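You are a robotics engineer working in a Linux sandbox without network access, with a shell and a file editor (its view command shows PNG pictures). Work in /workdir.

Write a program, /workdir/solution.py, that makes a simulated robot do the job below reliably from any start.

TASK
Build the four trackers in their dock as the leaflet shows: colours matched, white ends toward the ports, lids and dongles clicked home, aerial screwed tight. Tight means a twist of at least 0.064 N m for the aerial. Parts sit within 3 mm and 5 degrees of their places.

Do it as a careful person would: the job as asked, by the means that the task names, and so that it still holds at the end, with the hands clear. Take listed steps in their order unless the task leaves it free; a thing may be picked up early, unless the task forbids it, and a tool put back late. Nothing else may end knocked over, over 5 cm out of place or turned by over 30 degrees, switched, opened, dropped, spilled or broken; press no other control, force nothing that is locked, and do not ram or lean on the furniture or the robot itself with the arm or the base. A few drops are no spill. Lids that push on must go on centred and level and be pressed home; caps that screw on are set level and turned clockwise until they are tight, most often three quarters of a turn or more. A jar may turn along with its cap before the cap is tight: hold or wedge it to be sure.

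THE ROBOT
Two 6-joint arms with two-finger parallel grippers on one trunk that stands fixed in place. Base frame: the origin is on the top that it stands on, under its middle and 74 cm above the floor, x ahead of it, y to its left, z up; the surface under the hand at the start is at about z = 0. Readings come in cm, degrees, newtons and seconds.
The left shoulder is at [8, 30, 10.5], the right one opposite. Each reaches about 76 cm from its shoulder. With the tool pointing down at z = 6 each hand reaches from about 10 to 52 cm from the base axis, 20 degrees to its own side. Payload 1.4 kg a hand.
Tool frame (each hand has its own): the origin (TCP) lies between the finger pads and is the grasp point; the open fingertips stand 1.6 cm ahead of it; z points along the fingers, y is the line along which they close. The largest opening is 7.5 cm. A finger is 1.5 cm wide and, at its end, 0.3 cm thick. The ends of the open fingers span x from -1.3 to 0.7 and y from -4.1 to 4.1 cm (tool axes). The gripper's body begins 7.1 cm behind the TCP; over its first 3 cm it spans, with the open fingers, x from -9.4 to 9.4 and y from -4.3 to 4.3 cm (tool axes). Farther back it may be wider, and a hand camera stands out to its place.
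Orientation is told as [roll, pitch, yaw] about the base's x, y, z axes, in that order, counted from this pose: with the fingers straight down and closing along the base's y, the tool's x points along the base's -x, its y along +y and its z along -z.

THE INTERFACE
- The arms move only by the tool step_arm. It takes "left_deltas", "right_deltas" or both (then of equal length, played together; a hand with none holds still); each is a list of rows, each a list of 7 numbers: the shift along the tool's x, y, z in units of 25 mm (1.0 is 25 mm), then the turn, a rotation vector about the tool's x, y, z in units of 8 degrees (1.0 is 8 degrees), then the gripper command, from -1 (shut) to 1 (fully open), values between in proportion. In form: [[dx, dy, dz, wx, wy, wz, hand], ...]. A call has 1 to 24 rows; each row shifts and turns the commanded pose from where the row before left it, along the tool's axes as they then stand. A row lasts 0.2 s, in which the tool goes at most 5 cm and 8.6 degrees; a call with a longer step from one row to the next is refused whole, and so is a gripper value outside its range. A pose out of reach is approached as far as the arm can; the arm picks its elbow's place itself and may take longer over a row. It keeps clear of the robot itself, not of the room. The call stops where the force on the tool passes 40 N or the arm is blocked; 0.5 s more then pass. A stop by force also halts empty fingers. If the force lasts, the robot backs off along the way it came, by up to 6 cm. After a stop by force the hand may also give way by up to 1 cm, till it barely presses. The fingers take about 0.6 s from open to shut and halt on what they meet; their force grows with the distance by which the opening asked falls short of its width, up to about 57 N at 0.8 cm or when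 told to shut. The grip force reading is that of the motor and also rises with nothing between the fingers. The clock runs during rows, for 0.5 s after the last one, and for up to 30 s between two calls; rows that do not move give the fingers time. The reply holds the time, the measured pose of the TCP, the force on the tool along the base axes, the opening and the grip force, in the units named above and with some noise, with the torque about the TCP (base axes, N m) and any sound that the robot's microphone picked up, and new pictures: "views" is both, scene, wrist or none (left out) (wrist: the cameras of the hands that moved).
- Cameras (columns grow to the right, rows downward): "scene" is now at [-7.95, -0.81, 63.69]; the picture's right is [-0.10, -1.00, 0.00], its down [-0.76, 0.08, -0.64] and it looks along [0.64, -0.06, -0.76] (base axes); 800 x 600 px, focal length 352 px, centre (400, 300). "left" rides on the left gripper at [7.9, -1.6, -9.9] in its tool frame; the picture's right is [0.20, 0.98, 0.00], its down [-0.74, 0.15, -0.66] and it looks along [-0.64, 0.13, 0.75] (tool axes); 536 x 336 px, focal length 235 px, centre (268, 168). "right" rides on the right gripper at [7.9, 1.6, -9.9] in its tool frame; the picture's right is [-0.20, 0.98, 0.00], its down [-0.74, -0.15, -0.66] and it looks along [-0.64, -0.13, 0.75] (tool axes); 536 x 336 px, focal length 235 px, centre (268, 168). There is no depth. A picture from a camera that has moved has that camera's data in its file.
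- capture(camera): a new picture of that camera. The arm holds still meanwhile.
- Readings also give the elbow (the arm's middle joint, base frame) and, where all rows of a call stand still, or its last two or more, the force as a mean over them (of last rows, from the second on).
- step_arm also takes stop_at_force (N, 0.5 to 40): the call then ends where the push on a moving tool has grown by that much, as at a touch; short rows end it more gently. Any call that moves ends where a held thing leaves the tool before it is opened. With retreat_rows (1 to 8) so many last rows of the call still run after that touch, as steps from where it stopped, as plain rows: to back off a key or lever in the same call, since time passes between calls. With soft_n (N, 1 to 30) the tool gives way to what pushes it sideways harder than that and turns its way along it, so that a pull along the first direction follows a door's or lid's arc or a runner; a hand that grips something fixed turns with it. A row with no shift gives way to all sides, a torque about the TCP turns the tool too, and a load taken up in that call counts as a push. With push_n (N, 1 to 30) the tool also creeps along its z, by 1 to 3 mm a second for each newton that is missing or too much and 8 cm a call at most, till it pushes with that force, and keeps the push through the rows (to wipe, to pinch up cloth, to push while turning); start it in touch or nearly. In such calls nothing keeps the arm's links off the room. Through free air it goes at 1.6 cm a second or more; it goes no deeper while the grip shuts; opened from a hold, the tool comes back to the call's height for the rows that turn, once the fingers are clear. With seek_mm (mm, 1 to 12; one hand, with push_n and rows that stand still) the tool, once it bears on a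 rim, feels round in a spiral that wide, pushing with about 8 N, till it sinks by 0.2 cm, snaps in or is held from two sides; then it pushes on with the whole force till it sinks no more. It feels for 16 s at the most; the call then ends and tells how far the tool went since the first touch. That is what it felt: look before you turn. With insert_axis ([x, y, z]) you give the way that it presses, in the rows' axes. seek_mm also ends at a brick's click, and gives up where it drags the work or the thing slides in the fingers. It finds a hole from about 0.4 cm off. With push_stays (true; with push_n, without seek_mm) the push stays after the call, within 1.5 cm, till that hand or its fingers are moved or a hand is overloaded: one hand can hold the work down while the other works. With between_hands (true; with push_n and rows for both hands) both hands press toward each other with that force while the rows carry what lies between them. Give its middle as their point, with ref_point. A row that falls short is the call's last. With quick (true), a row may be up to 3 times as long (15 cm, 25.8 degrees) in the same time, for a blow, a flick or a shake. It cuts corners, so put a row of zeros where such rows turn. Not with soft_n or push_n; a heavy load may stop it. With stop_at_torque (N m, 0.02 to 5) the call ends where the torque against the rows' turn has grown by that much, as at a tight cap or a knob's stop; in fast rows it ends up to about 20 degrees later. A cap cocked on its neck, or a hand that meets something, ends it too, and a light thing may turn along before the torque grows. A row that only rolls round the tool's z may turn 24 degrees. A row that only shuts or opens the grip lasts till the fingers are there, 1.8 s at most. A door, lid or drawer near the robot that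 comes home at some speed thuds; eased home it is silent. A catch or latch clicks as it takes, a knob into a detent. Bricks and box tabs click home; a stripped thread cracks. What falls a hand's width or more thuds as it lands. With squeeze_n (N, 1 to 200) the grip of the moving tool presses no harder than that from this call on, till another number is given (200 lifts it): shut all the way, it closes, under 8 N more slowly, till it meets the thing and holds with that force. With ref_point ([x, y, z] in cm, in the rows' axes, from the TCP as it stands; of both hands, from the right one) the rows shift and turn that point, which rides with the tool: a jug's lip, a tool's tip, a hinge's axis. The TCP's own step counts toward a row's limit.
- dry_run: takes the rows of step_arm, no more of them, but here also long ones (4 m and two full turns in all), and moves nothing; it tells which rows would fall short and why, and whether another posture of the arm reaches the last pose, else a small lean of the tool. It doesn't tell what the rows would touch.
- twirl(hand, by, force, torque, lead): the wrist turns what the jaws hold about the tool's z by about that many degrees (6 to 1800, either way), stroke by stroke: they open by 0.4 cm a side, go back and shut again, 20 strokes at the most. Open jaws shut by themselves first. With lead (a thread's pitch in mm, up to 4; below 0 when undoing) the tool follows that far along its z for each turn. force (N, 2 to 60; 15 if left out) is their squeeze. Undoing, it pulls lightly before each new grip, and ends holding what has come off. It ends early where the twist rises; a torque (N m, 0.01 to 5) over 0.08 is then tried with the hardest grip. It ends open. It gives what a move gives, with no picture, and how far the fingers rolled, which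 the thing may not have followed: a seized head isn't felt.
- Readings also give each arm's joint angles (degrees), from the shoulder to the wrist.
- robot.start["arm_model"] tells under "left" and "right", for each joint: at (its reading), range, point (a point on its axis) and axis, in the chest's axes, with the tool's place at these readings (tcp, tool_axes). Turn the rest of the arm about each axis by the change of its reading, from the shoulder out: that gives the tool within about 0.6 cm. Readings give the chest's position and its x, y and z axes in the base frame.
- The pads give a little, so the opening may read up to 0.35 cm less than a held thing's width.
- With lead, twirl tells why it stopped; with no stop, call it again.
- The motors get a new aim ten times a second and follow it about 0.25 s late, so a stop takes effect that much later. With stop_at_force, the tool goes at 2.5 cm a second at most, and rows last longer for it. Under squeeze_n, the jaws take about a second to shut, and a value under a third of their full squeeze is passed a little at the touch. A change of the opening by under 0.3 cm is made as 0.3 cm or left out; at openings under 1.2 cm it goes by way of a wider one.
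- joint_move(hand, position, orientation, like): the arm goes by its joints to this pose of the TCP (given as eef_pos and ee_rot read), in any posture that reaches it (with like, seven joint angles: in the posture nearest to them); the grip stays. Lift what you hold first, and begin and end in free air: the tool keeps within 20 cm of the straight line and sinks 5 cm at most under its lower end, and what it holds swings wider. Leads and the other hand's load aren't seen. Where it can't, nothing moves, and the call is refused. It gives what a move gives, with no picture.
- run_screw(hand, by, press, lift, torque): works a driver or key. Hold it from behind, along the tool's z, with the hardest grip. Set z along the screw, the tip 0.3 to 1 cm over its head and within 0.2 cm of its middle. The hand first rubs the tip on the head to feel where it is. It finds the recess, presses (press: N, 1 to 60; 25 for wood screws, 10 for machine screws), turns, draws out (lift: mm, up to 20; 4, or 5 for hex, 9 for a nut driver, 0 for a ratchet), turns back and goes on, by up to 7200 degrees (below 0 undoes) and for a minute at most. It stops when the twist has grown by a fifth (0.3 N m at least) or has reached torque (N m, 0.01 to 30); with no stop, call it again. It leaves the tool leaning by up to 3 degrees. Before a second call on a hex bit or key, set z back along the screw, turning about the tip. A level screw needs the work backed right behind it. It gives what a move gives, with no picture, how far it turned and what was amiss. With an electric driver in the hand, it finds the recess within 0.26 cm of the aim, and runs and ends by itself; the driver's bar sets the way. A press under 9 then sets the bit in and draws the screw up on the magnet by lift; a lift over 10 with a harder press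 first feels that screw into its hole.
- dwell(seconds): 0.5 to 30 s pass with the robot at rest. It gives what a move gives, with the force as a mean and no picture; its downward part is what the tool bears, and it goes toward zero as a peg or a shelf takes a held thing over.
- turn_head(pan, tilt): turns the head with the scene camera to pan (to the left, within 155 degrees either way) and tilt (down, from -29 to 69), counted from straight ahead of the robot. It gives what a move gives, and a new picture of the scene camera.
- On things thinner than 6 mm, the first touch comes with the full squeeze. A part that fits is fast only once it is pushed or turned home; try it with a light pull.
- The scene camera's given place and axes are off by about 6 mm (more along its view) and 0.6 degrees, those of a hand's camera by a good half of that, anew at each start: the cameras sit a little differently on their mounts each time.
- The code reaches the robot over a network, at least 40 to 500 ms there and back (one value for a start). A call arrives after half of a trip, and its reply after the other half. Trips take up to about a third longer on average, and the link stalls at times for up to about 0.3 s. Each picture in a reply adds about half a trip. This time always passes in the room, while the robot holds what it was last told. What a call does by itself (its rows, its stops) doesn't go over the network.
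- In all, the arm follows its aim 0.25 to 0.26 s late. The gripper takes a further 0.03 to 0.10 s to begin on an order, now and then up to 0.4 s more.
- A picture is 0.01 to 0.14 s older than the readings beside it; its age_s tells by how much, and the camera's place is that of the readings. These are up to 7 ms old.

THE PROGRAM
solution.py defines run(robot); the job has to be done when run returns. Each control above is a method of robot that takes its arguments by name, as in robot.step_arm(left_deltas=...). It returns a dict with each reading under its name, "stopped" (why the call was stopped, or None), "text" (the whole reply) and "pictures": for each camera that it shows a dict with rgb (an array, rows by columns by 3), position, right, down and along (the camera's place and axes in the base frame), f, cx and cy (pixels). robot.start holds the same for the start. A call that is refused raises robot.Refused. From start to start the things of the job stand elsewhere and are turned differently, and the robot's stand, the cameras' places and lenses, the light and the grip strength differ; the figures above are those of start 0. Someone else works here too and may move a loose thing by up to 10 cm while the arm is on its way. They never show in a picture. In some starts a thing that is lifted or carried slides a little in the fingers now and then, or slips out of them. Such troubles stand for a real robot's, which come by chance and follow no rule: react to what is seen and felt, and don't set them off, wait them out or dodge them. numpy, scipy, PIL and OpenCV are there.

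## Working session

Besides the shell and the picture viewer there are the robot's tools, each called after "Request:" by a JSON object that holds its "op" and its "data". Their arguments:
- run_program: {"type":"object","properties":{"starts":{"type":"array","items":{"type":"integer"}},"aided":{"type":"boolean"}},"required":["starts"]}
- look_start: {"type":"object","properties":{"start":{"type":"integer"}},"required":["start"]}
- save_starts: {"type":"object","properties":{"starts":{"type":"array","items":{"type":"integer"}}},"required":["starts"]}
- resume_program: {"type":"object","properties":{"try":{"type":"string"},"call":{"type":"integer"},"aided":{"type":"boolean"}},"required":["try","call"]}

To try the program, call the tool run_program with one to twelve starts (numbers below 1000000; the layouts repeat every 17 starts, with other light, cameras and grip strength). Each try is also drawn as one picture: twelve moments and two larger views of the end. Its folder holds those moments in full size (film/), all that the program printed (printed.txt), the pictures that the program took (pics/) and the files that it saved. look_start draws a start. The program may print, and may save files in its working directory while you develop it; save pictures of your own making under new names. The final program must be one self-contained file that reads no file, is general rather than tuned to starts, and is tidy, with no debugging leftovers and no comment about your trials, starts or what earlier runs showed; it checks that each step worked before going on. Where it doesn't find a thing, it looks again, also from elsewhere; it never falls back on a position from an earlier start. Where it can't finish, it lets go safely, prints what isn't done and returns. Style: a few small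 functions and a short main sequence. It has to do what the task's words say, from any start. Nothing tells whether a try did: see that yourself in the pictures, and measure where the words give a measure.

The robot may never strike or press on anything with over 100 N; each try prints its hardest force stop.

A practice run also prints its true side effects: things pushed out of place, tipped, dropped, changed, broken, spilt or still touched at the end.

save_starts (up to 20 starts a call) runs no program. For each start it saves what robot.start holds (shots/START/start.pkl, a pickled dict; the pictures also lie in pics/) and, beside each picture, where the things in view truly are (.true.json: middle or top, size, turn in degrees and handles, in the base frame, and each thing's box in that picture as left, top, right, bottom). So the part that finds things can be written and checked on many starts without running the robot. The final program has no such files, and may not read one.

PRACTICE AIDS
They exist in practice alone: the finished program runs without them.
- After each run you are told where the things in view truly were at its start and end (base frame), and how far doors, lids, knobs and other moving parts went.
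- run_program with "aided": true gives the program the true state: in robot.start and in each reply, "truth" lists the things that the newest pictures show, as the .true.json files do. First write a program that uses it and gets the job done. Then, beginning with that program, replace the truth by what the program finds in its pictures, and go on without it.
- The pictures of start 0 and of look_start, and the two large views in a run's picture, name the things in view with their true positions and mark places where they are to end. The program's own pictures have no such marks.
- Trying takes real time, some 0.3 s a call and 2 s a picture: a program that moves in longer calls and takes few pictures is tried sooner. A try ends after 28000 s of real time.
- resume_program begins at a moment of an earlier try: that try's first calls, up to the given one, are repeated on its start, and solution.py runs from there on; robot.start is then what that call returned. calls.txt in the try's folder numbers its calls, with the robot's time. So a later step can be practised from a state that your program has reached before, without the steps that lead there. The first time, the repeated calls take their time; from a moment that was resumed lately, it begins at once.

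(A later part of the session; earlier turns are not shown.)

```bash
cd /workdir; cat ex2.py; cat arm.py; cat tp1.py
```

```text
from ex import *
TIP=shift(0,0,1.55)
def f3(v,k=1): return np.round(np.array(v)*k,2).tolist()
def err(A,B):
    v=vector(inv(A)@B); return 'mm %s deg %s'%(np.round(v[:3]*10,1).tolist(),np.degrees(v[3:]).round(1).tolist())
def grasp(z,yaw=0,tilt=0,x=0,y=0): return shift(x,y,z)@turn('z',yaw)@DOWN@turn('y',tilt)@inv(TIP)
def dither(a,T,amp=.3,n=10,**kw):
    A=a.aim(T); d=np.array([1,1,1,.06,.06,.1])
    return a.play(straight(a.cmd,A)+[A@pose(d*amp*(1-i/n)*(-1)**i*np.array([1,1,1,1,-1,1])) for i in range(n)]+[A],**kw)
def sweep(sh,model,T,r=1.2,others=()):
    P,ac,step=expected_edges(sh,model,T,others)
    g=np.stack(np.meshgrid(*[np.arange(-r,r+.01,.1)]*2,[0]),-1).reshape(-1,3)
    uv=sh.pixels(apply(T,P)[None]+g[:,None])
    sc=np.minimum(((sample(sh.rgb,uv+2*ac)-sample(sh.rgb,uv-2*ac))*unit(step)).sum(2),.5*norm(step,axis=1)).mean(1)
    return shift(*g[sc.argmax()])@T
def locate(a,model,T,tag='',fresh=True,r=1.5):
    sh=a.shot(tag,fresh); T1,q,_=refine(sh,model,sweep(sh,model,T,r),T,[1,1,.15,.01,.01,.1],reaches=(4,2,1.5))
    a.w.ims.append(overlay(sh,T1,1)); print(tag,'q %.2f'%q,err(T,T1)); return T1
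def pick(a,model,T,G,width,squeeze=25,tag='pick'):
    a.g=min(1,(width+1.6)/3.75-1); a.jmove(shift(0,0,7)@T@G); a.line(shift(0,0,2.5)@T@G,views='wrist')
    T=locate(a,model,T,tag,False)
    dither(a,shift(0,0,1.5)@T@G,views='wrist'); T=locate(a,model,T,tag,False,.4)
    a.line(T@G,step=.5)
    for k in range(4):
        dz=(a.true()@TIP)[2,3]-(T@G@TIP)[2,3]
        if abs(dz)<.12: break
        a.play([shift(0,0,-dz*.8)@a.cmd])
    print(' at grasp',err(T@G,a.true()))
    a.grip(-1,squeeze_n=squeeze); a.show(' shut'); v=vector(inv(a.true())@T@G); held=shift(v[0],0,v[2])@inv(G)
    a.line(shift(0,0,2)@T@G,step=1,views='wrist'); return inhand(a,model,held,a.shot('held',False))
def inhand(a,model,held,sh,spread=(.3,.3,.3,.05,.05,.05),reaches=(6,3,1.5)):
    T,q,_=refine(sh,model,sh.tool@held,sh.tool@held,spread,reaches=reaches); a.w.ims.append(overlay(sh,T,1))
    print(' inhand q %.2f'%q,err(sh.tool@held,T)); return inv(sh.tool)@T
def see_dock(a,sh,others=(),model=DOCK):
    w=a.w; D=sweep(sh,model,w.dock,.8,others); D,q,I=refine(sh,model,D,w.dock,[.5,.5,.2,.01,.01,.02],others,reaches=(4,2,1.5))
    w.ims.append(overlay(sh,D,1)); print(' dock q %.2f'%q,err(w.dock,D)); return D
def fin(w,cols=4):
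    w.dump()
    if w.ims: save(w.ims[-16:],'ims.png',cols)
def about(c,R): return shift(*c)@R@shift(*-np.array(c))
def corner(a,goal,held,half,depth,sg,dip=.22,o=.2,over=.35,pre=.55,female=False,**kw):
    sx,sy=sg; c=(sx*half[0],sy*half[1],0); k=-1 if female else 1
    R=lambda t: about(c,turn('y',t*sx*min(8,np.degrees(dip/2/half[0])))@turn('x',-t*sy*min(8,np.degrees(dip/2/half[1]))))
    P=lambda s,z,t: a.aim(goal@shift(k*sx*s,k*sy*s,z)@R(t)@inv(held))
    W=[P(-o,depth+.5,1),P(-o,depth-dip-pre,1),P(over,depth-dip-pre,1),P(over*.6,-pre,0),P(0,-pre,0)]
    path=straight(a.cmd,W[0])+[W[0]]
    for A,B,n in zip(W,W[1:],(5,5,4,2)): path+=[between(A,B,(i+1)/n) for i in range(n)]
    return a.play(path,**kw)
def over(a,M,held,goal,z,others=()):
    w=a.w; a.line(w.dock@goal@shift(0,0,z)@inv(held),views='wrist'); sh=a.shot('over',False)
    held=inhand(a,M,held,sh,reaches=(5,3,1.5)); return held,see_dock(a,sh,[(M,sh.tool@held)]+[(m,w.dock@T) for m,T in others])
def carry(a,held,goal,z=4):
    a.line(shift(0,0,4)@a.true()); a.jmove(shift(0,0,z)@a.w.dock@goal@inv(held))
def choose(a,T,goal,z,yaws=(0,90,180,270),tilts=(0,)):
    best=max((min(slack(a.q(shift(0,0,5)@T@grasp(z,y,t))),slack(a.q(shift(0,0,4)@a.w.dock@goal@grasp(z,y,t))),8)-.05*abs(t),y,t) for y in yaws for t in tilts); print(best); return best[1:]
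import ex2,builtins
OUT=open('o.txt','w',buffering=1)
def say(*a): builtins.print(*a,file=OUT)

def jac(s,q):
    F=links(s,q); p=F[-1][:3,3]; ax=[-s*F[0][:3,2],F[1][:3,1],F[2][:3,1],F[3][:3,1],-s*F[4][:3,0],-s*F[5][:3,2]]
    return np.array([np.r_[np.cross(z,p-f[:3,3])/100,z] for z,f in zip(ax,F)]).T
def stiff(a,tag=''):
    q=joints(a.s,a.read()); r=a.w.r; tau=jac(a.s,q).T@np.r_[r[a.h+'_force'],r[a.h+'_moment']]; d=np.radians(q-joints(a.s,a.cmd))
    say(tag,'F',r[a.h+'_force'],'z %.2f'%a.true()[2,3],'tau',tau.round(2),'dq',np.degrees(d).round(1),'k',(tau/d).round(0),[l for l in r['text'].split('\n') if not l.startswith(SKIP)],r['stopped'])
KP=np.array([80,80,80,10,10,10.])
def loaded(a,T,F,at=None):
    A=a.aim(T); q=joints(a.s,A); r=np.zeros(3) if at is None else (np.array(at)-T[:3,3])/100
    return links(a.s,q+np.degrees(jac(a.s,q).T@np.r_[F,np.cross(r,F)]/KP))[-1]
LAG=np.array([.24,.55,.35,.27,.4,.35]); SIDEQ=np.array([1.5,0,0,0,1.5,1.5])
def said(w): return [l for l in w.r['text'].split('\n') if not l.startswith(SKIP)]
def qf(a,T,F=(0,0,0),at=None):
    q=a.q(T); r=np.zeros(3) if at is None else (np.array(at)-T[:3,3])/100
    return q+np.degrees(jac(a.s,q).T@np.r_[F,np.cross(r,F)]/KP)
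def qplay(a,legs,**kw):
    q=joints(a.s,a.cmd); P=[]
    for q1,n in legs:
        d,an=apart(links(a.s,q)[-1],links(a.s,q1)[-1]); n=max(n,int(d/2.5)+1,int(an/6)+1)
        P+=[links(a.s,q+(q1-q)*(i+1)/n)[-1] for i in range(n)]; q=q1
    return a.play(P,**kw)
def lag0(a,T): return np.clip((a.q(T)-a.q(shift(0,0,1)@T)-SIDEQ)/(2*LAG),-1,1)*LAG
def landlegs(a,T,lag): return [(a.q(shift(0,0,1.5)@T)+SIDEQ+lag,2),(a.q(shift(0,0,.6)@T)+lag,3),(a.q(T)+lag,2)]
def hover(a,T,lag=None,**kw):
    lag=lag0(a,T) if lag is None else lag
    qplay(a,landlegs(a,T,lag),**kw); return lag+.6*(a.q(T)-joints(a.s,a.read()))
def corner2(a,goal,held,half,depth,sg,lag,dip=.22,o=.2,Fl=2.,Fn=2.,female=False,maxtilt=8,**kw):
    sx,sy=sg; c=(sx*half[0],sy*half[1],0); k=-1 if female else 1
    R=lambda t: about(c,turn('y',t*sx*min(maxtilt,np.degrees(dip/2/half[0])))@turn('x',-t*sy*min(maxtilt,np.degrees(dip/2/half[1]))))
    P=lambda s,z,t: goal@shift(k*sx*s,k*sy*s,z)@R(t)@inv(held); at=goal[:3,3]; d=goal[:3,:3]@[k*sx,k*sy,0]
    legs=landlegs(a,P(-o,depth+.1,1),lag)+[(qf(a,P(-o,depth-dip,1),[0,0,-Fn],at)+lag,3)]
    qplay(a,legs); t1=err(goal@shift(-k*sx*o,-k*sy*o,depth-dip)@R(1),a.true()@held)
    qplay(a,[(qf(a,P(0,depth-dip,1),d*Fl+[0,0,-Fn],at)+lag,5),(qf(a,P(0,0,0),d*Fl/2+[0,0,-Fn-2],at)+lag,5),(qf(a,P(0,0,0),[0,0,-Fn-2],at)+lag,2)],**kw)
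    return t1
def anchor(a):
    r=a.w.r; h=a.h; T=a.read()
    a.w.r=a.w.rb.joint_move(hand=h,position=r[h+'_eef_pos'],orientation=r[h+'_ee_rot'],like=r[h+'_joint angles']); a.cmd=T
from geo import *

UPPER, FORE, BEND = 26.4, np.hypot(24.5, 6), np.degrees(np.arctan2(6, 24.5))
LIMITS = np.array([[-148, -88, 2, -88, 2, -118], [173, 118, 175, 88, 178, 118]])


def links(s, q):
    frames = [shift(6, 30 * s, 10.5) @ turn('z', -s * q[0])]
    for offset, axis, angle in (((2, 0, 0), 'y', q[1]), ((0, 0, UPPER), 'y', q[2]), ((-6, 0, 24.5), 'y', q[3]),
                                ((0, 0, 7.4), 'x', -s * (q[4] - 90)), ((0, 0, 0), 'z', -s * q[5])):
        frames.append(frames[-1] @ shift(*offset) @ turn(axis, angle))
    return frames + [frames[-1] @ shift(4.4, 0, 16.63)]


def joints(s, T):
    wrist = apply(T, [-4.4, 0, -16.63]) - [6, 30 * s, 10.5]
    swing = np.degrees(np.arctan2(wrist[1], wrist[0]))
    L = turn('z', -swing) @ T
    pitch, lean = np.degrees(np.arctan2(L[0, 2], L[2, 2])) % 360, -np.degrees(np.arcsin(np.clip(L[1, 2], -1, 1)))
    r = np.hypot(*wrist[:2]) - 2 - 7.4 * np.sin(np.radians(pitch))
    z = wrist[2] - 7.4 * np.cos(np.radians(pitch))
    elbow = np.arccos(np.clip((r * r + z * z - UPPER ** 2 - FORE ** 2) / (2 * UPPER * FORE), -1, 1))
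    a = np.degrees(np.arctan2(r, z) - np.arctan2(FORE * np.sin(elbow), UPPER + FORE * np.cos(elbow)))
    b = np.degrees(elbow) + BEND
    return np.array([-s * swing, a, b, pitch - a - b, 90 - s * lean, -s * yaw_of(turn('x', -lean) @ turn('y', -pitch) @ L)])


def slack(q):
    return min((q - LIMITS[0]).min(), (LIMITS[1] - q).min(), q[2] - BEND - 8)


def between(A, B, t):
    T = A @ pose(vector(inv(A) @ B) * t)
    return T


def apart(A, B):
    v = vector(inv(A) @ B)
    return norm(v[:3]), np.degrees(norm(v[3:]))


def straight(A, B, step=2.5, angle=6.):
    d, a = apart(A, B)
    n = max(1, int(np.ceil(max(d / step, a / angle))))
    return [between(A, B, i / n) for i in range(1, n + 1)]
import sys,time
from fake import *
class FArm(Arm):
    def __init__(s,cell,name):
        s.cell,s.name,s.side,s.balls=cell,name,SIDE[name],hand_balls(name); s.command,s.opening,s.held=PARK.copy(),7.5,None; s.assume(np.zeros(18))
    def reading(s): return s.command
def blocks_of(W,L,things):
    return np.array(STAND+[block(W@shift(z=-1.25),[14.46,6.485,1.25]),block(L@BOARD@shift(0,15.3,-3),[21,15.3,3]),block(L@shift(0,31),[150,10,90])]+[b for t in things for b in t.blocks()])
def ok(arm,tool,blocks,op,high=5):
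    qs=[arm.solve(shift(z=z)@tool) for z in(0,.7,2.5,high)]
    sl=min(map(slack,qs))
    if sl<3: return None
    if arm.clearance(qs[0],blocks,op)<-.02: return None
    c=min(arm.clearance(q,blocks,op) for q in qs[1:])
    return (sl,c) if c>.15 else None
arms=[FArm(None,n) for n in SIDE]
if __name__=='__main__':
  for s in range(17):
    W,L,out=layout(s)
    th=[Thing(('aerial',None),W@shift(0,4.4,4.25))]+[Thing(('lid',None),W@shift(x,-2.2,1.8)) for x in BAYS.values()]+[Thing(('shell','red'),W@shift(x,-2.2,.43)) for x in BAYS.values()]
    B=blocks_of(W,L,th); line=[]
    for c,x in BAYS.items():
        r={}
        for a in arms:
            for yaw in(90,270):
                for t in range(-25,26,5):
                    tool=W@shift(x,4.4,1.3+.6+1.25)@turn('z',yaw)@DOWN@turn('y',t)@inv(TIP)
                    k=ok(a,tool,B,2.1,4)
                    if k: r.setdefault((a.name[0],yaw),[]).append(t)
        big=[(k,[t for t in v if abs(t)>=55]) for k,v in r.items()]
        camup=[k[0]+str(k[1]) for k,v in big if any(t<0 for t in v)]; camdn=[k[0]+str(k[1]) for k,v in big if any(t>0 for t in v)]
        line.append(c[0]+' '+' '.join('%s%d[%d,%d]'%(k[0],k[1]//180,min(v),max(v)) for k,v in r.items() if min(map(abs,v))<=25))
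    print(s,round(yaw_of(W)),' | '.join(line))
  print((DOWN@turn('y',30)@MOUNT['left'])[:3,3])
```

```bash
cd /workdir; cat solution.py; cat ex.py; cat vis.py; cat tv2.py; ls; ls runs | tail -20
```

```text
import sys
sys.path.insert(0, '/workdir')
from ex2 import *
import ex,ex2
ex.print=ex2.print=say
def run(robot):
    w=World(robot,'/workdir/state1.pkl'); w.ims=[]
    a=w.arms['right']
    for tq,f in ((.07,15),(.08,15),(.1,15),(.13,15),(.17,20),(.22,30),(.3,40),(.45,50)):
        w.r=robot.twirl(hand='right',by=720,force=f,torque=tq,lead=.7); say(tq,w.r['time'],said(w))
        if 'crack' in w.r['text']: break
"""experiment helper: calibrated arms, uses truth for first guesses"""
import pickle, time, sys, os
from arm import *
from parts import *
from t6 import mount, overlay
from vis import save
SKIP=('left_','right_','time','chest','head','left joints','right joints')
def down(p,yaw=0,tilt=0,roll=0): return shift(*p)@turn('z',yaw)@DOWN@turn('y',tilt)@turn('x',roll)
BODY=np.array([[0,4,1.6],[0,-4,1.6]]+[[x,y,-7.1] for x in(-9.4,9.4) for y in(-4.3,4.3)])
class World:
    def __init__(s,robot,state=None):
        s.rb=robot; s.r=robot.start; s.log=[]
        s.arms={h:Arm(s,h) for h in SIDE}
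        if state:
            st=pickle.load(open(state,'rb')); s.dock=st['dock']
            for h,a in s.arms.items(): a.x,a.mount=st[h]
        else:
            for h,a in s.arms.items(): a.mount=mount(s.r,h)
            s.dock=s.truth('dock'); s.dock[2,3]=H
    def keep(s,name): pickle.dump({'dock':s.dock,**{h:(a.x,a.mount) for h,a in s.arms.items()}},open(name,'wb'))
    def thing(s,name,near=None):
        L=[t for t in s.r['truth'] if name in t['name']]
        if near is not None: L.sort(key=lambda t:norm(np.array(t['centre'][:2])-near[:2]))
        return L[0] if L else None
    def truth(s,name,near=None):
        t=s.thing(name,near); return shift(*t['centre'])@turn('z',t['yaw'])
    def rel(s,name,near=None):
        t=s.thing(name,near)
        if t is None: return None
        d=s.thing('dock'); T=inv(s.truth('dock'))@s.truth(name,near)
        return name,T[:2,3].round(2).tolist(),t['centre'][2],round(yaw_of(T)),t['tilt'],t['foot_top_z']
    def dump(s): pickle.dump(s.log,open('log.pkl','wb'))
class Arm:
    def __init__(s,w,h):
        s.w,s.h,s.s=w,h,SIDE[h]; s.x=np.zeros(18); s.cmd=s.read(); r=w.r
        s.g=-1 if r[h+'_grip_force']>1.5 else min(1,r[h+'_width']/3.75-1)
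    def read(s):
        r=s.w.r; T=shift(*r[s.h+'_eef_pos']); a=r[s.h+'_ee_rot']
        return T@turn('z',a[2])@turn('y',a[1])@turn('x',a[0])@DOWN
    def base(s,x): B=shift(6,30*s.s,10.5); return B@pose(x[:6])@inv(B)
    def true(s,T=None,x=None):
        x=s.x if x is None else x; T=s.read() if T is None else T
        return s.base(x)@links(s.s,joints(s.s,T)+x[6:12])[-1]@pose(x[12:])
    def q(s,T): return joints(s.s,inv(s.base(s.x))@T@inv(pose(s.x[12:])))-s.x[6:12]
    def aim(s,T): return links(s.s,s.q(T))[-1]
    def show(s,tag=''):
        r=s.w.r; h=s.h; print(tag,'t',r['time'],s.true()[:3,3].round(2),'F',r[h+'_force'],'M',r[h+'_moment'],'w',r[h+'_width'],r[h+'_grip_force'],r['stopped'],[l for l in r['text'].split('\n') if not l.startswith(SKIP)])
    def play(s,path,hold=0,**kw):
        rows=[]
        for T in path:
            v=vector(inv(s.cmd)@T); rows.append([*map(float,v[:3]/2.5),*map(float,np.degrees(v[3:])/8),s.g]); s.cmd=T
        rows+=[[0]*6+[s.g]]*hold
        for i in range(0,len(rows),24):
            k=dict(kw)
            if i+24<len(rows): k.pop('views',None)
            s.w.r=s.w.rb.step_arm(**{s.h+'_deltas':rows[i:i+24]},**k)
            if s.w.r['stopped'] or 'out of reach' in s.w.r['text']: s.show('STOP'); s.cmd=s.read(); break
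        if kw.get('push_n') or kw.get('soft_n'): s.cmd=s.read()
        return s.w.r
    def line(s,T,step=2.5,**kw): return s.play(straight(s.cmd,s.aim(T),step),**kw)
    def jpath(s,T):
        qa,qb=joints(s.s,s.cmd),s.q(T); n=1
        while True:
            P=[links(s.s,qa+(qb-qa)*i/n)[-1] for i in range(n+1)]
            if all(apart(a,b)[0]<3 and apart(a,b)[1]<7 for a,b in zip(P,P[1:])): return P[1:]
            n+=1+n//6
    def jmove(s,T,**kw): return s.play(s.jpath(T),**kw)
    def settle(s,T,tol=.05,n=6,gain=1.):
        A=s.aim(T)
        for i in range(n):
            tip=shift(0,0,1.5); e=vector(inv(s.read()@tip)@A@tip)
            if norm(e[:3])<tol and norm(e[3:])<.012: break
            s.play([s.cmd@tip@pose(gain*e)@inv(tip)])
        return i,vector(inv(s.read())@A)
    def grip(s,g,**kw): s.g=g; return s.play([],hold=1,**kw)
    def opening(s,w,**kw): return s.grip(w/3.75-1,**kw)
    def shot(s,tag='',fresh=True):
        if fresh or s.h not in s.w.r['pictures']: s.w.r={**s.w.r,**s.w.rb.capture(camera=s.h)}
        r=s.w.r; p=r['pictures'][s.h]; tool=s.true()
        sh=Shot(p,tool@s.mount); sh.hide_hand(tool,r[s.h+'_width']); sh.tool=tool; sh.read=s.read()
        s.w.log.append(dict(tag=tag,h=s.h,pic=p,tool=tool,mount=s.mount,width=r[s.h+'_width'],truth=r.get('truth'),dock=s.w.dock)); return sh
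def coarse_dock(sh,W):
    P,ac,step=expected_edges(sh,DOCK,W); k=norm(step-step.mean(1)[:,None],axis=1)>.2
    g=np.stack(np.meshgrid(*[np.arange(-2.4,2.41,.2)]*2,[0],[0],[0],np.radians([-3,0,3])),-1).reshape(-1,6)
    uv=np.array([sh.pixels(apply(W@pose(v),P[k])) for v in g]); w=unit(step[k]-step[k].mean(1)[:,None])
    sc=((sample(sh.rgb,uv+3*ac[k])-sample(sh.rgb,uv-3*ac[k]))*w).sum(2).mean(1)
    return refine(sh,DOCK,W@pose(g[sc.argmax()]),W,[2,2,1,.06,.06,.06],reaches=(7,4,2,1.5))
def calibrate(w,N=8):
    from scipy.optimize import least_squares
    rng=np.random.default_rng(1); c=w.dock[:3,3]; obs=[]
    for h,a in w.arms.items():
        a.jmove(down([30,22*a.s,13])); n=0
        for it in range(20000):
            p=c+[rng.uniform(-18,18),rng.uniform(-22,22),0]; p[2]=rng.uniform(7,14)
            B=down(p,rng.uniform(-180,180),rng.normal(0,14),rng.normal(0,12))
            if slack(a.q(B))<3: continue
            Pc=apply(inv(B@MOUNT[h]),c)
            if Pc[2]<0 or abs(Pc[0]/Pc[2])>.5 or not -.5<Pc[1]/Pc[2]<-.1: continue
            P=a.jpath(B); pts=np.vstack([apply(T,BODY) for T in P])
            if pts[:,2].min()<4.6 or pts[:,0].max()>46 or np.hypot(pts[:,0],pts[:,1]).min()<9 or (pts[:,1]<-38).any(): continue
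            if np.hypot(pts[:,0]-6,abs(pts[:,1])-30).min()<9: continue
            a.play(P,views='wrist'); sh=a.shot('cal',False); T,q,I=coarse_dock(sh,w.dock); n+=1
            if q>.6: obs.append((a,sh.read,inv(T)@sh.tool))
            if n>=N: break
        a.jmove(down([25,22*a.s,14])); a.jmove(down([22,42*a.s,16],60*a.s))
    sp=np.r_[.3,.3,.3,.015,.015,.005,.5,.7,1,1.5,2.5,2.5,.04,.04,.04,.003,.003,.003]
    def res(z):
        X=dict(zip(SIDE,z[3:].reshape(2,18)*sp)); D=w.dock@pose([z[0],z[1],0,0,0,z[2]*.02])
        return np.r_[np.concatenate([vector(inv(D@rel)@a.true(rd,X[a.h]))/[.07,.07,.05,.002,.002,.002] for a,rd,rel in obs]),z[:2]/.05,z[2:]]
    r=least_squares(res,np.zeros(39),loss='soft_l1',f_scale=2)
    for a,x in zip(w.arms.values(),r.x[3:].reshape(2,18)): a.x=x*sp; print(a.h,a.x.round(3))
    w.dock=w.dock@pose([r.x[0],r.x[1],0,0,0,r.x[2]*.02]); print('cal',len(obs),np.abs(r.fun[:-39]).mean())
import numpy as np, cv2, pickle
from scipy.spatial.transform import Rotation as Rot
from scipy.optimize import least_squares
np.set_printoptions(precision=3, suppress=True, linewidth=170)
def T_(R=np.eye(3), p=(0,0,0)):
    T=np.eye(4); T[:3,:3]=R; T[:3,3]=p; return T
def Rz(d): return Rot.from_euler('z',d,degrees=True).as_matrix()
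def camT(p): 
    R=np.c_[p['right'],p['down'],p['along']]; u,_,v=np.linalg.svd(R)
    return T_(u@v,p['position'])
def ap(T,P): return np.asarray(P)@T[:3,:3].T+T[:3,3]
def proj(p,Pc): return Pc[...,:2]/Pc[...,2:]*p['f']+[p['cx']-.5,p['cy']-.5]
def ex(v): return T_(Rot.from_rotvec(v[3:]).as_matrix(),v[:3])
inv=np.linalg.inv
def samp(img,uv):
    return cv2.remap(img,uv[...,0].astype('f4'),uv[...,1].astype('f4'),cv2.INTER_CUBIC,borderMode=cv2.BORDER_REPLICATE)
def rect(cx,cy,hx,hy,z,n=5,m=0.12):
    P=[];D=[]
    for s in(-1,1):
        for t in np.linspace(-1,1,n):
            P.append([cx+s*hx,cy+t*(hy-m),z]);D.append([0,s,0])
            P.append([cx+t*(hx-m),cy+s*hy,z]);D.append([-s,0,0])
    return np.array(P,float),np.array(D,float)
def search(p,T,P,D,reach):
    img=p['rgb'].astype('f4')
    uv=proj(p,ap(T,P)); t=proj(p,ap(T,P+.01*D))-uv; t/=np.linalg.norm(t,axis=1)[:,None]; n=t[:,::-1]*[1,-1]
    s=np.arange(-reach-1,reach+1.01,.25)
    pr=sum(samp(img,uv[:,None]+s[None,:,None]*n[:,None]+k*t[:,None]) for k in(-1,0,1))/3
    g=np.linalg.norm(pr[:,6:]-pr[:,:-6],axis=2); s=s[3:-3]
    i=np.clip(g.argmax(1),1,len(s)-2); k=np.arange(len(i))
    a,b,c=g[k,i-1],g[k,i],g[k,i+1]
    o=s[i]+.25*np.clip(.5*(a-c)/np.minimum(a-2*b+c,-1e-6),-1,1)
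    h,w=img.shape[:2]
    ok=(b>14)&(uv[:,0]>4)&(uv[:,0]<w-4)&(uv[:,1]>4)&(uv[:,1]<h-4)&(abs(o)<reach-.3)
    return uv+o[:,None]*n,n,ok
def draw(p,pts,sc=3,box=None,cols=None):
    im=cv2.resize(p['rgb'],None,fx=sc,fy=sc,interpolation=cv2.INTER_CUBIC)
    for j,uv in enumerate(pts):
        for u,v in uv:
            if abs(u)<5000 and abs(v)<5000: cv2.circle(im,(int(round((u+.5)*sc-.5)),int(round((v+.5)*sc-.5))),1,[(255,0,255),(0,255,255),(255,255,0),(255,0,0)][j%4],-1)
    if box is not None: im=im[box[1]*sc:box[3]*sc,box[0]*sc:box[2]*sc]
    return im
def save(ims,name='v/a.png',cols=2):
    h=max(i.shape[0] for i in ims); w=max(i.shape[1] for i in ims)
    M=np.zeros((h*((len(ims)+cols-1)//cols),w*cols,3),'u1')
    for k,i in enumerate(ims): M[(k//cols)*h:(k//cols)*h+i.shape[0],(k%cols)*w:(k%cols)*w+i.shape[1]]=i
    cv2.imwrite(name,M[...,::-1])
import time,sys,pickle
from prog import *
from lay import *
from kin import camT
from tv1 import shot_of
from vis import save
def tname(t):
    n=t['name']
    for k in('shell','dongle holder','dongle','lid','battery','aerial'):
        if k in n:
            if k=='dongle holder': return ('rack',None)
            return (k,n.split()[0] if k in('shell','dongle') else None)
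def tpose(t):
    T=shift(*t['centre'])@turn('z',t['yaw'])
    return T
def leaf_block(L): return block(L@BOARD@shift(0,15.3),[21,15.3,.3])
def draw(shot,things,sc=2):
    im=cv2.resize(np.uint8(np.clip(shot.rgb*170*(.5+.5*shot.free[...,None]),0,255)),None,fx=sc,fy=sc,interpolation=cv2.INTER_CUBIC)
    for t in things:
        uv=(shot.pixels(apply(t.T,t.model.points))+.5)*sc-.5
        for u,v in uv: cv2.circle(im,(int(round(u)),int(round(v))),0,(255,0,255),-1)
        cv2.putText(im,'%s%.2f'%(t.kind[0],t.quality),(int(uv[:,0].max()),int(uv[:,1].min())),0,.45,(0,0,255),1)
    return im
def run(s,show=False):
    V=views(s); th=truths(s); sh=[shot_of(V[i]) for i in (5,4,6,3,7)]
    D=[find_dock(x) for x in sh[:3]]; L=max([find_leaflet(x) for x in sh[:3]],key=lambda x:x[1])[0]
    k=np.argmax([m for _,m in D]); dock,q,_=fit_model(sh[k],DOCK,D[k][0],doubt(.5,.5,.6,.6,.6,1.5))
    hidden=[outline(block(dock@shift(0,0,-1.25),[14.5,6.5,1.25],.2)),outline(block(L@BOARD@shift(0,15.3),[21,15.3,0],1))]
    t0=time.time(); found=[]; ims=[]
    for x in sh:
        v=PlanView(x,1.,hidden)
        out=(apply(inv(L),v.points)[...,1]>20)|(np.minimum(*[norm(v.points[...,:2]-[6,y],axis=2) for y in(30,-30)])>68)
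        v.free[out]=False; v.label[out]=-1
        f=find_things(v,[t for t in found if t.quality>.7]); found+=f; ims.append(draw(x,f))
    dt=time.time()-t0
    found.sort(key=lambda t:-t.quality); keep=[]
    for t in found:
        if all(norm(t.T[:2,3]-k.T[:2,3])>2.3 or 'rack' in (t.kind,k.kind) and t.kind!=k.kind for k in keep) and sum(k.name==t.name for k in keep)<STOCK[t.name]: keep.append(t)
    msg=[]; used=set(); errs=[]
    for t in th:
        n=tname(t)
        if not n: continue
        c=[k for k in keep if k.name==n and norm(k.T[:2,3]-t['centre'][:2])<4]
        if not c: msg.append('MISS %s %s'%(n,t['centre'])); continue
        k=c[0]; used.add(id(k)); 
        if n[0] in('shell','battery','lid','rack'):
            e=(yaw_of(k.T)-t['yaw']+180)%360-180
            if n[0]=='lid': e=(e+90)%180-90
            if abs(e)>8: msg.append('yaw %s %.0f'%(n,e))
        if n[0]=='dongle':
            z=k.T[:3,2]; e=(np.degrees(np.arctan2(z[1],z[0]))+90-t['yaw']+180)%360-180
            if abs(e)>12: msg.append('yaw %s %.0f %.2f'%(n,e,k.T[2,3]))
        errs.append((norm(k.T[:2,3]-t['centre'][:2]),k.quality))
    for k in keep:
        if id(k) not in used and k.kind!='rack': msg.append('extra %s %s q%.2f'%(k.name,k.T[:2,3].round(0),k.quality))
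    errs=np.array(errs)
    print(s,len(keep),'of',len(found),'err %.1f minq %.2f t %.1f'%(errs[:,0].max(),errs[:,1].min(),dt),msg,flush=True)
    if show: save(ims,'v/a.png',2); pickle.dump(ims,open('v/ims.pkl','wb'))
    return keep
if __name__=='__main__':
    S=list(map(int,sys.argv[1:])) or range(17)
    for s in S: run(s,len(S)==1)
Ts.pkl
__pycache__
aer.pkl
arm.py
bund.py
cal1.pkl
cal9.pkl
dev.py
dev2.py
ex.py
ex2.py
fake.py
geo.py
kin.py
lay.py
mk.sh
mont.py
parts.py
pics
prog.py
runs
shots
solution.py
src
start0
state1.pkl
t1.py
t2.py
t3.py
t4.py
t5.py
t6.py
t7.py
t8.py
tp1.py
tp2.py
tp3.py
tp4.py
tv1.py
tv2.py
tv3.py
tv4.py
tv5.py
v
vis.py
z1.py
z2.py
z3.py
z4.py
z5.py
z6.py
z7.py
025_start1
026_start1
027_start0
027_start1
027_start2
027_start3
027_start4
027_start5
027_start6
027_start7
027_start8
028_start10
028_start11
028_start12
028_start13
028_start14
028_start15
028_start16
028_start9
029_start1
```

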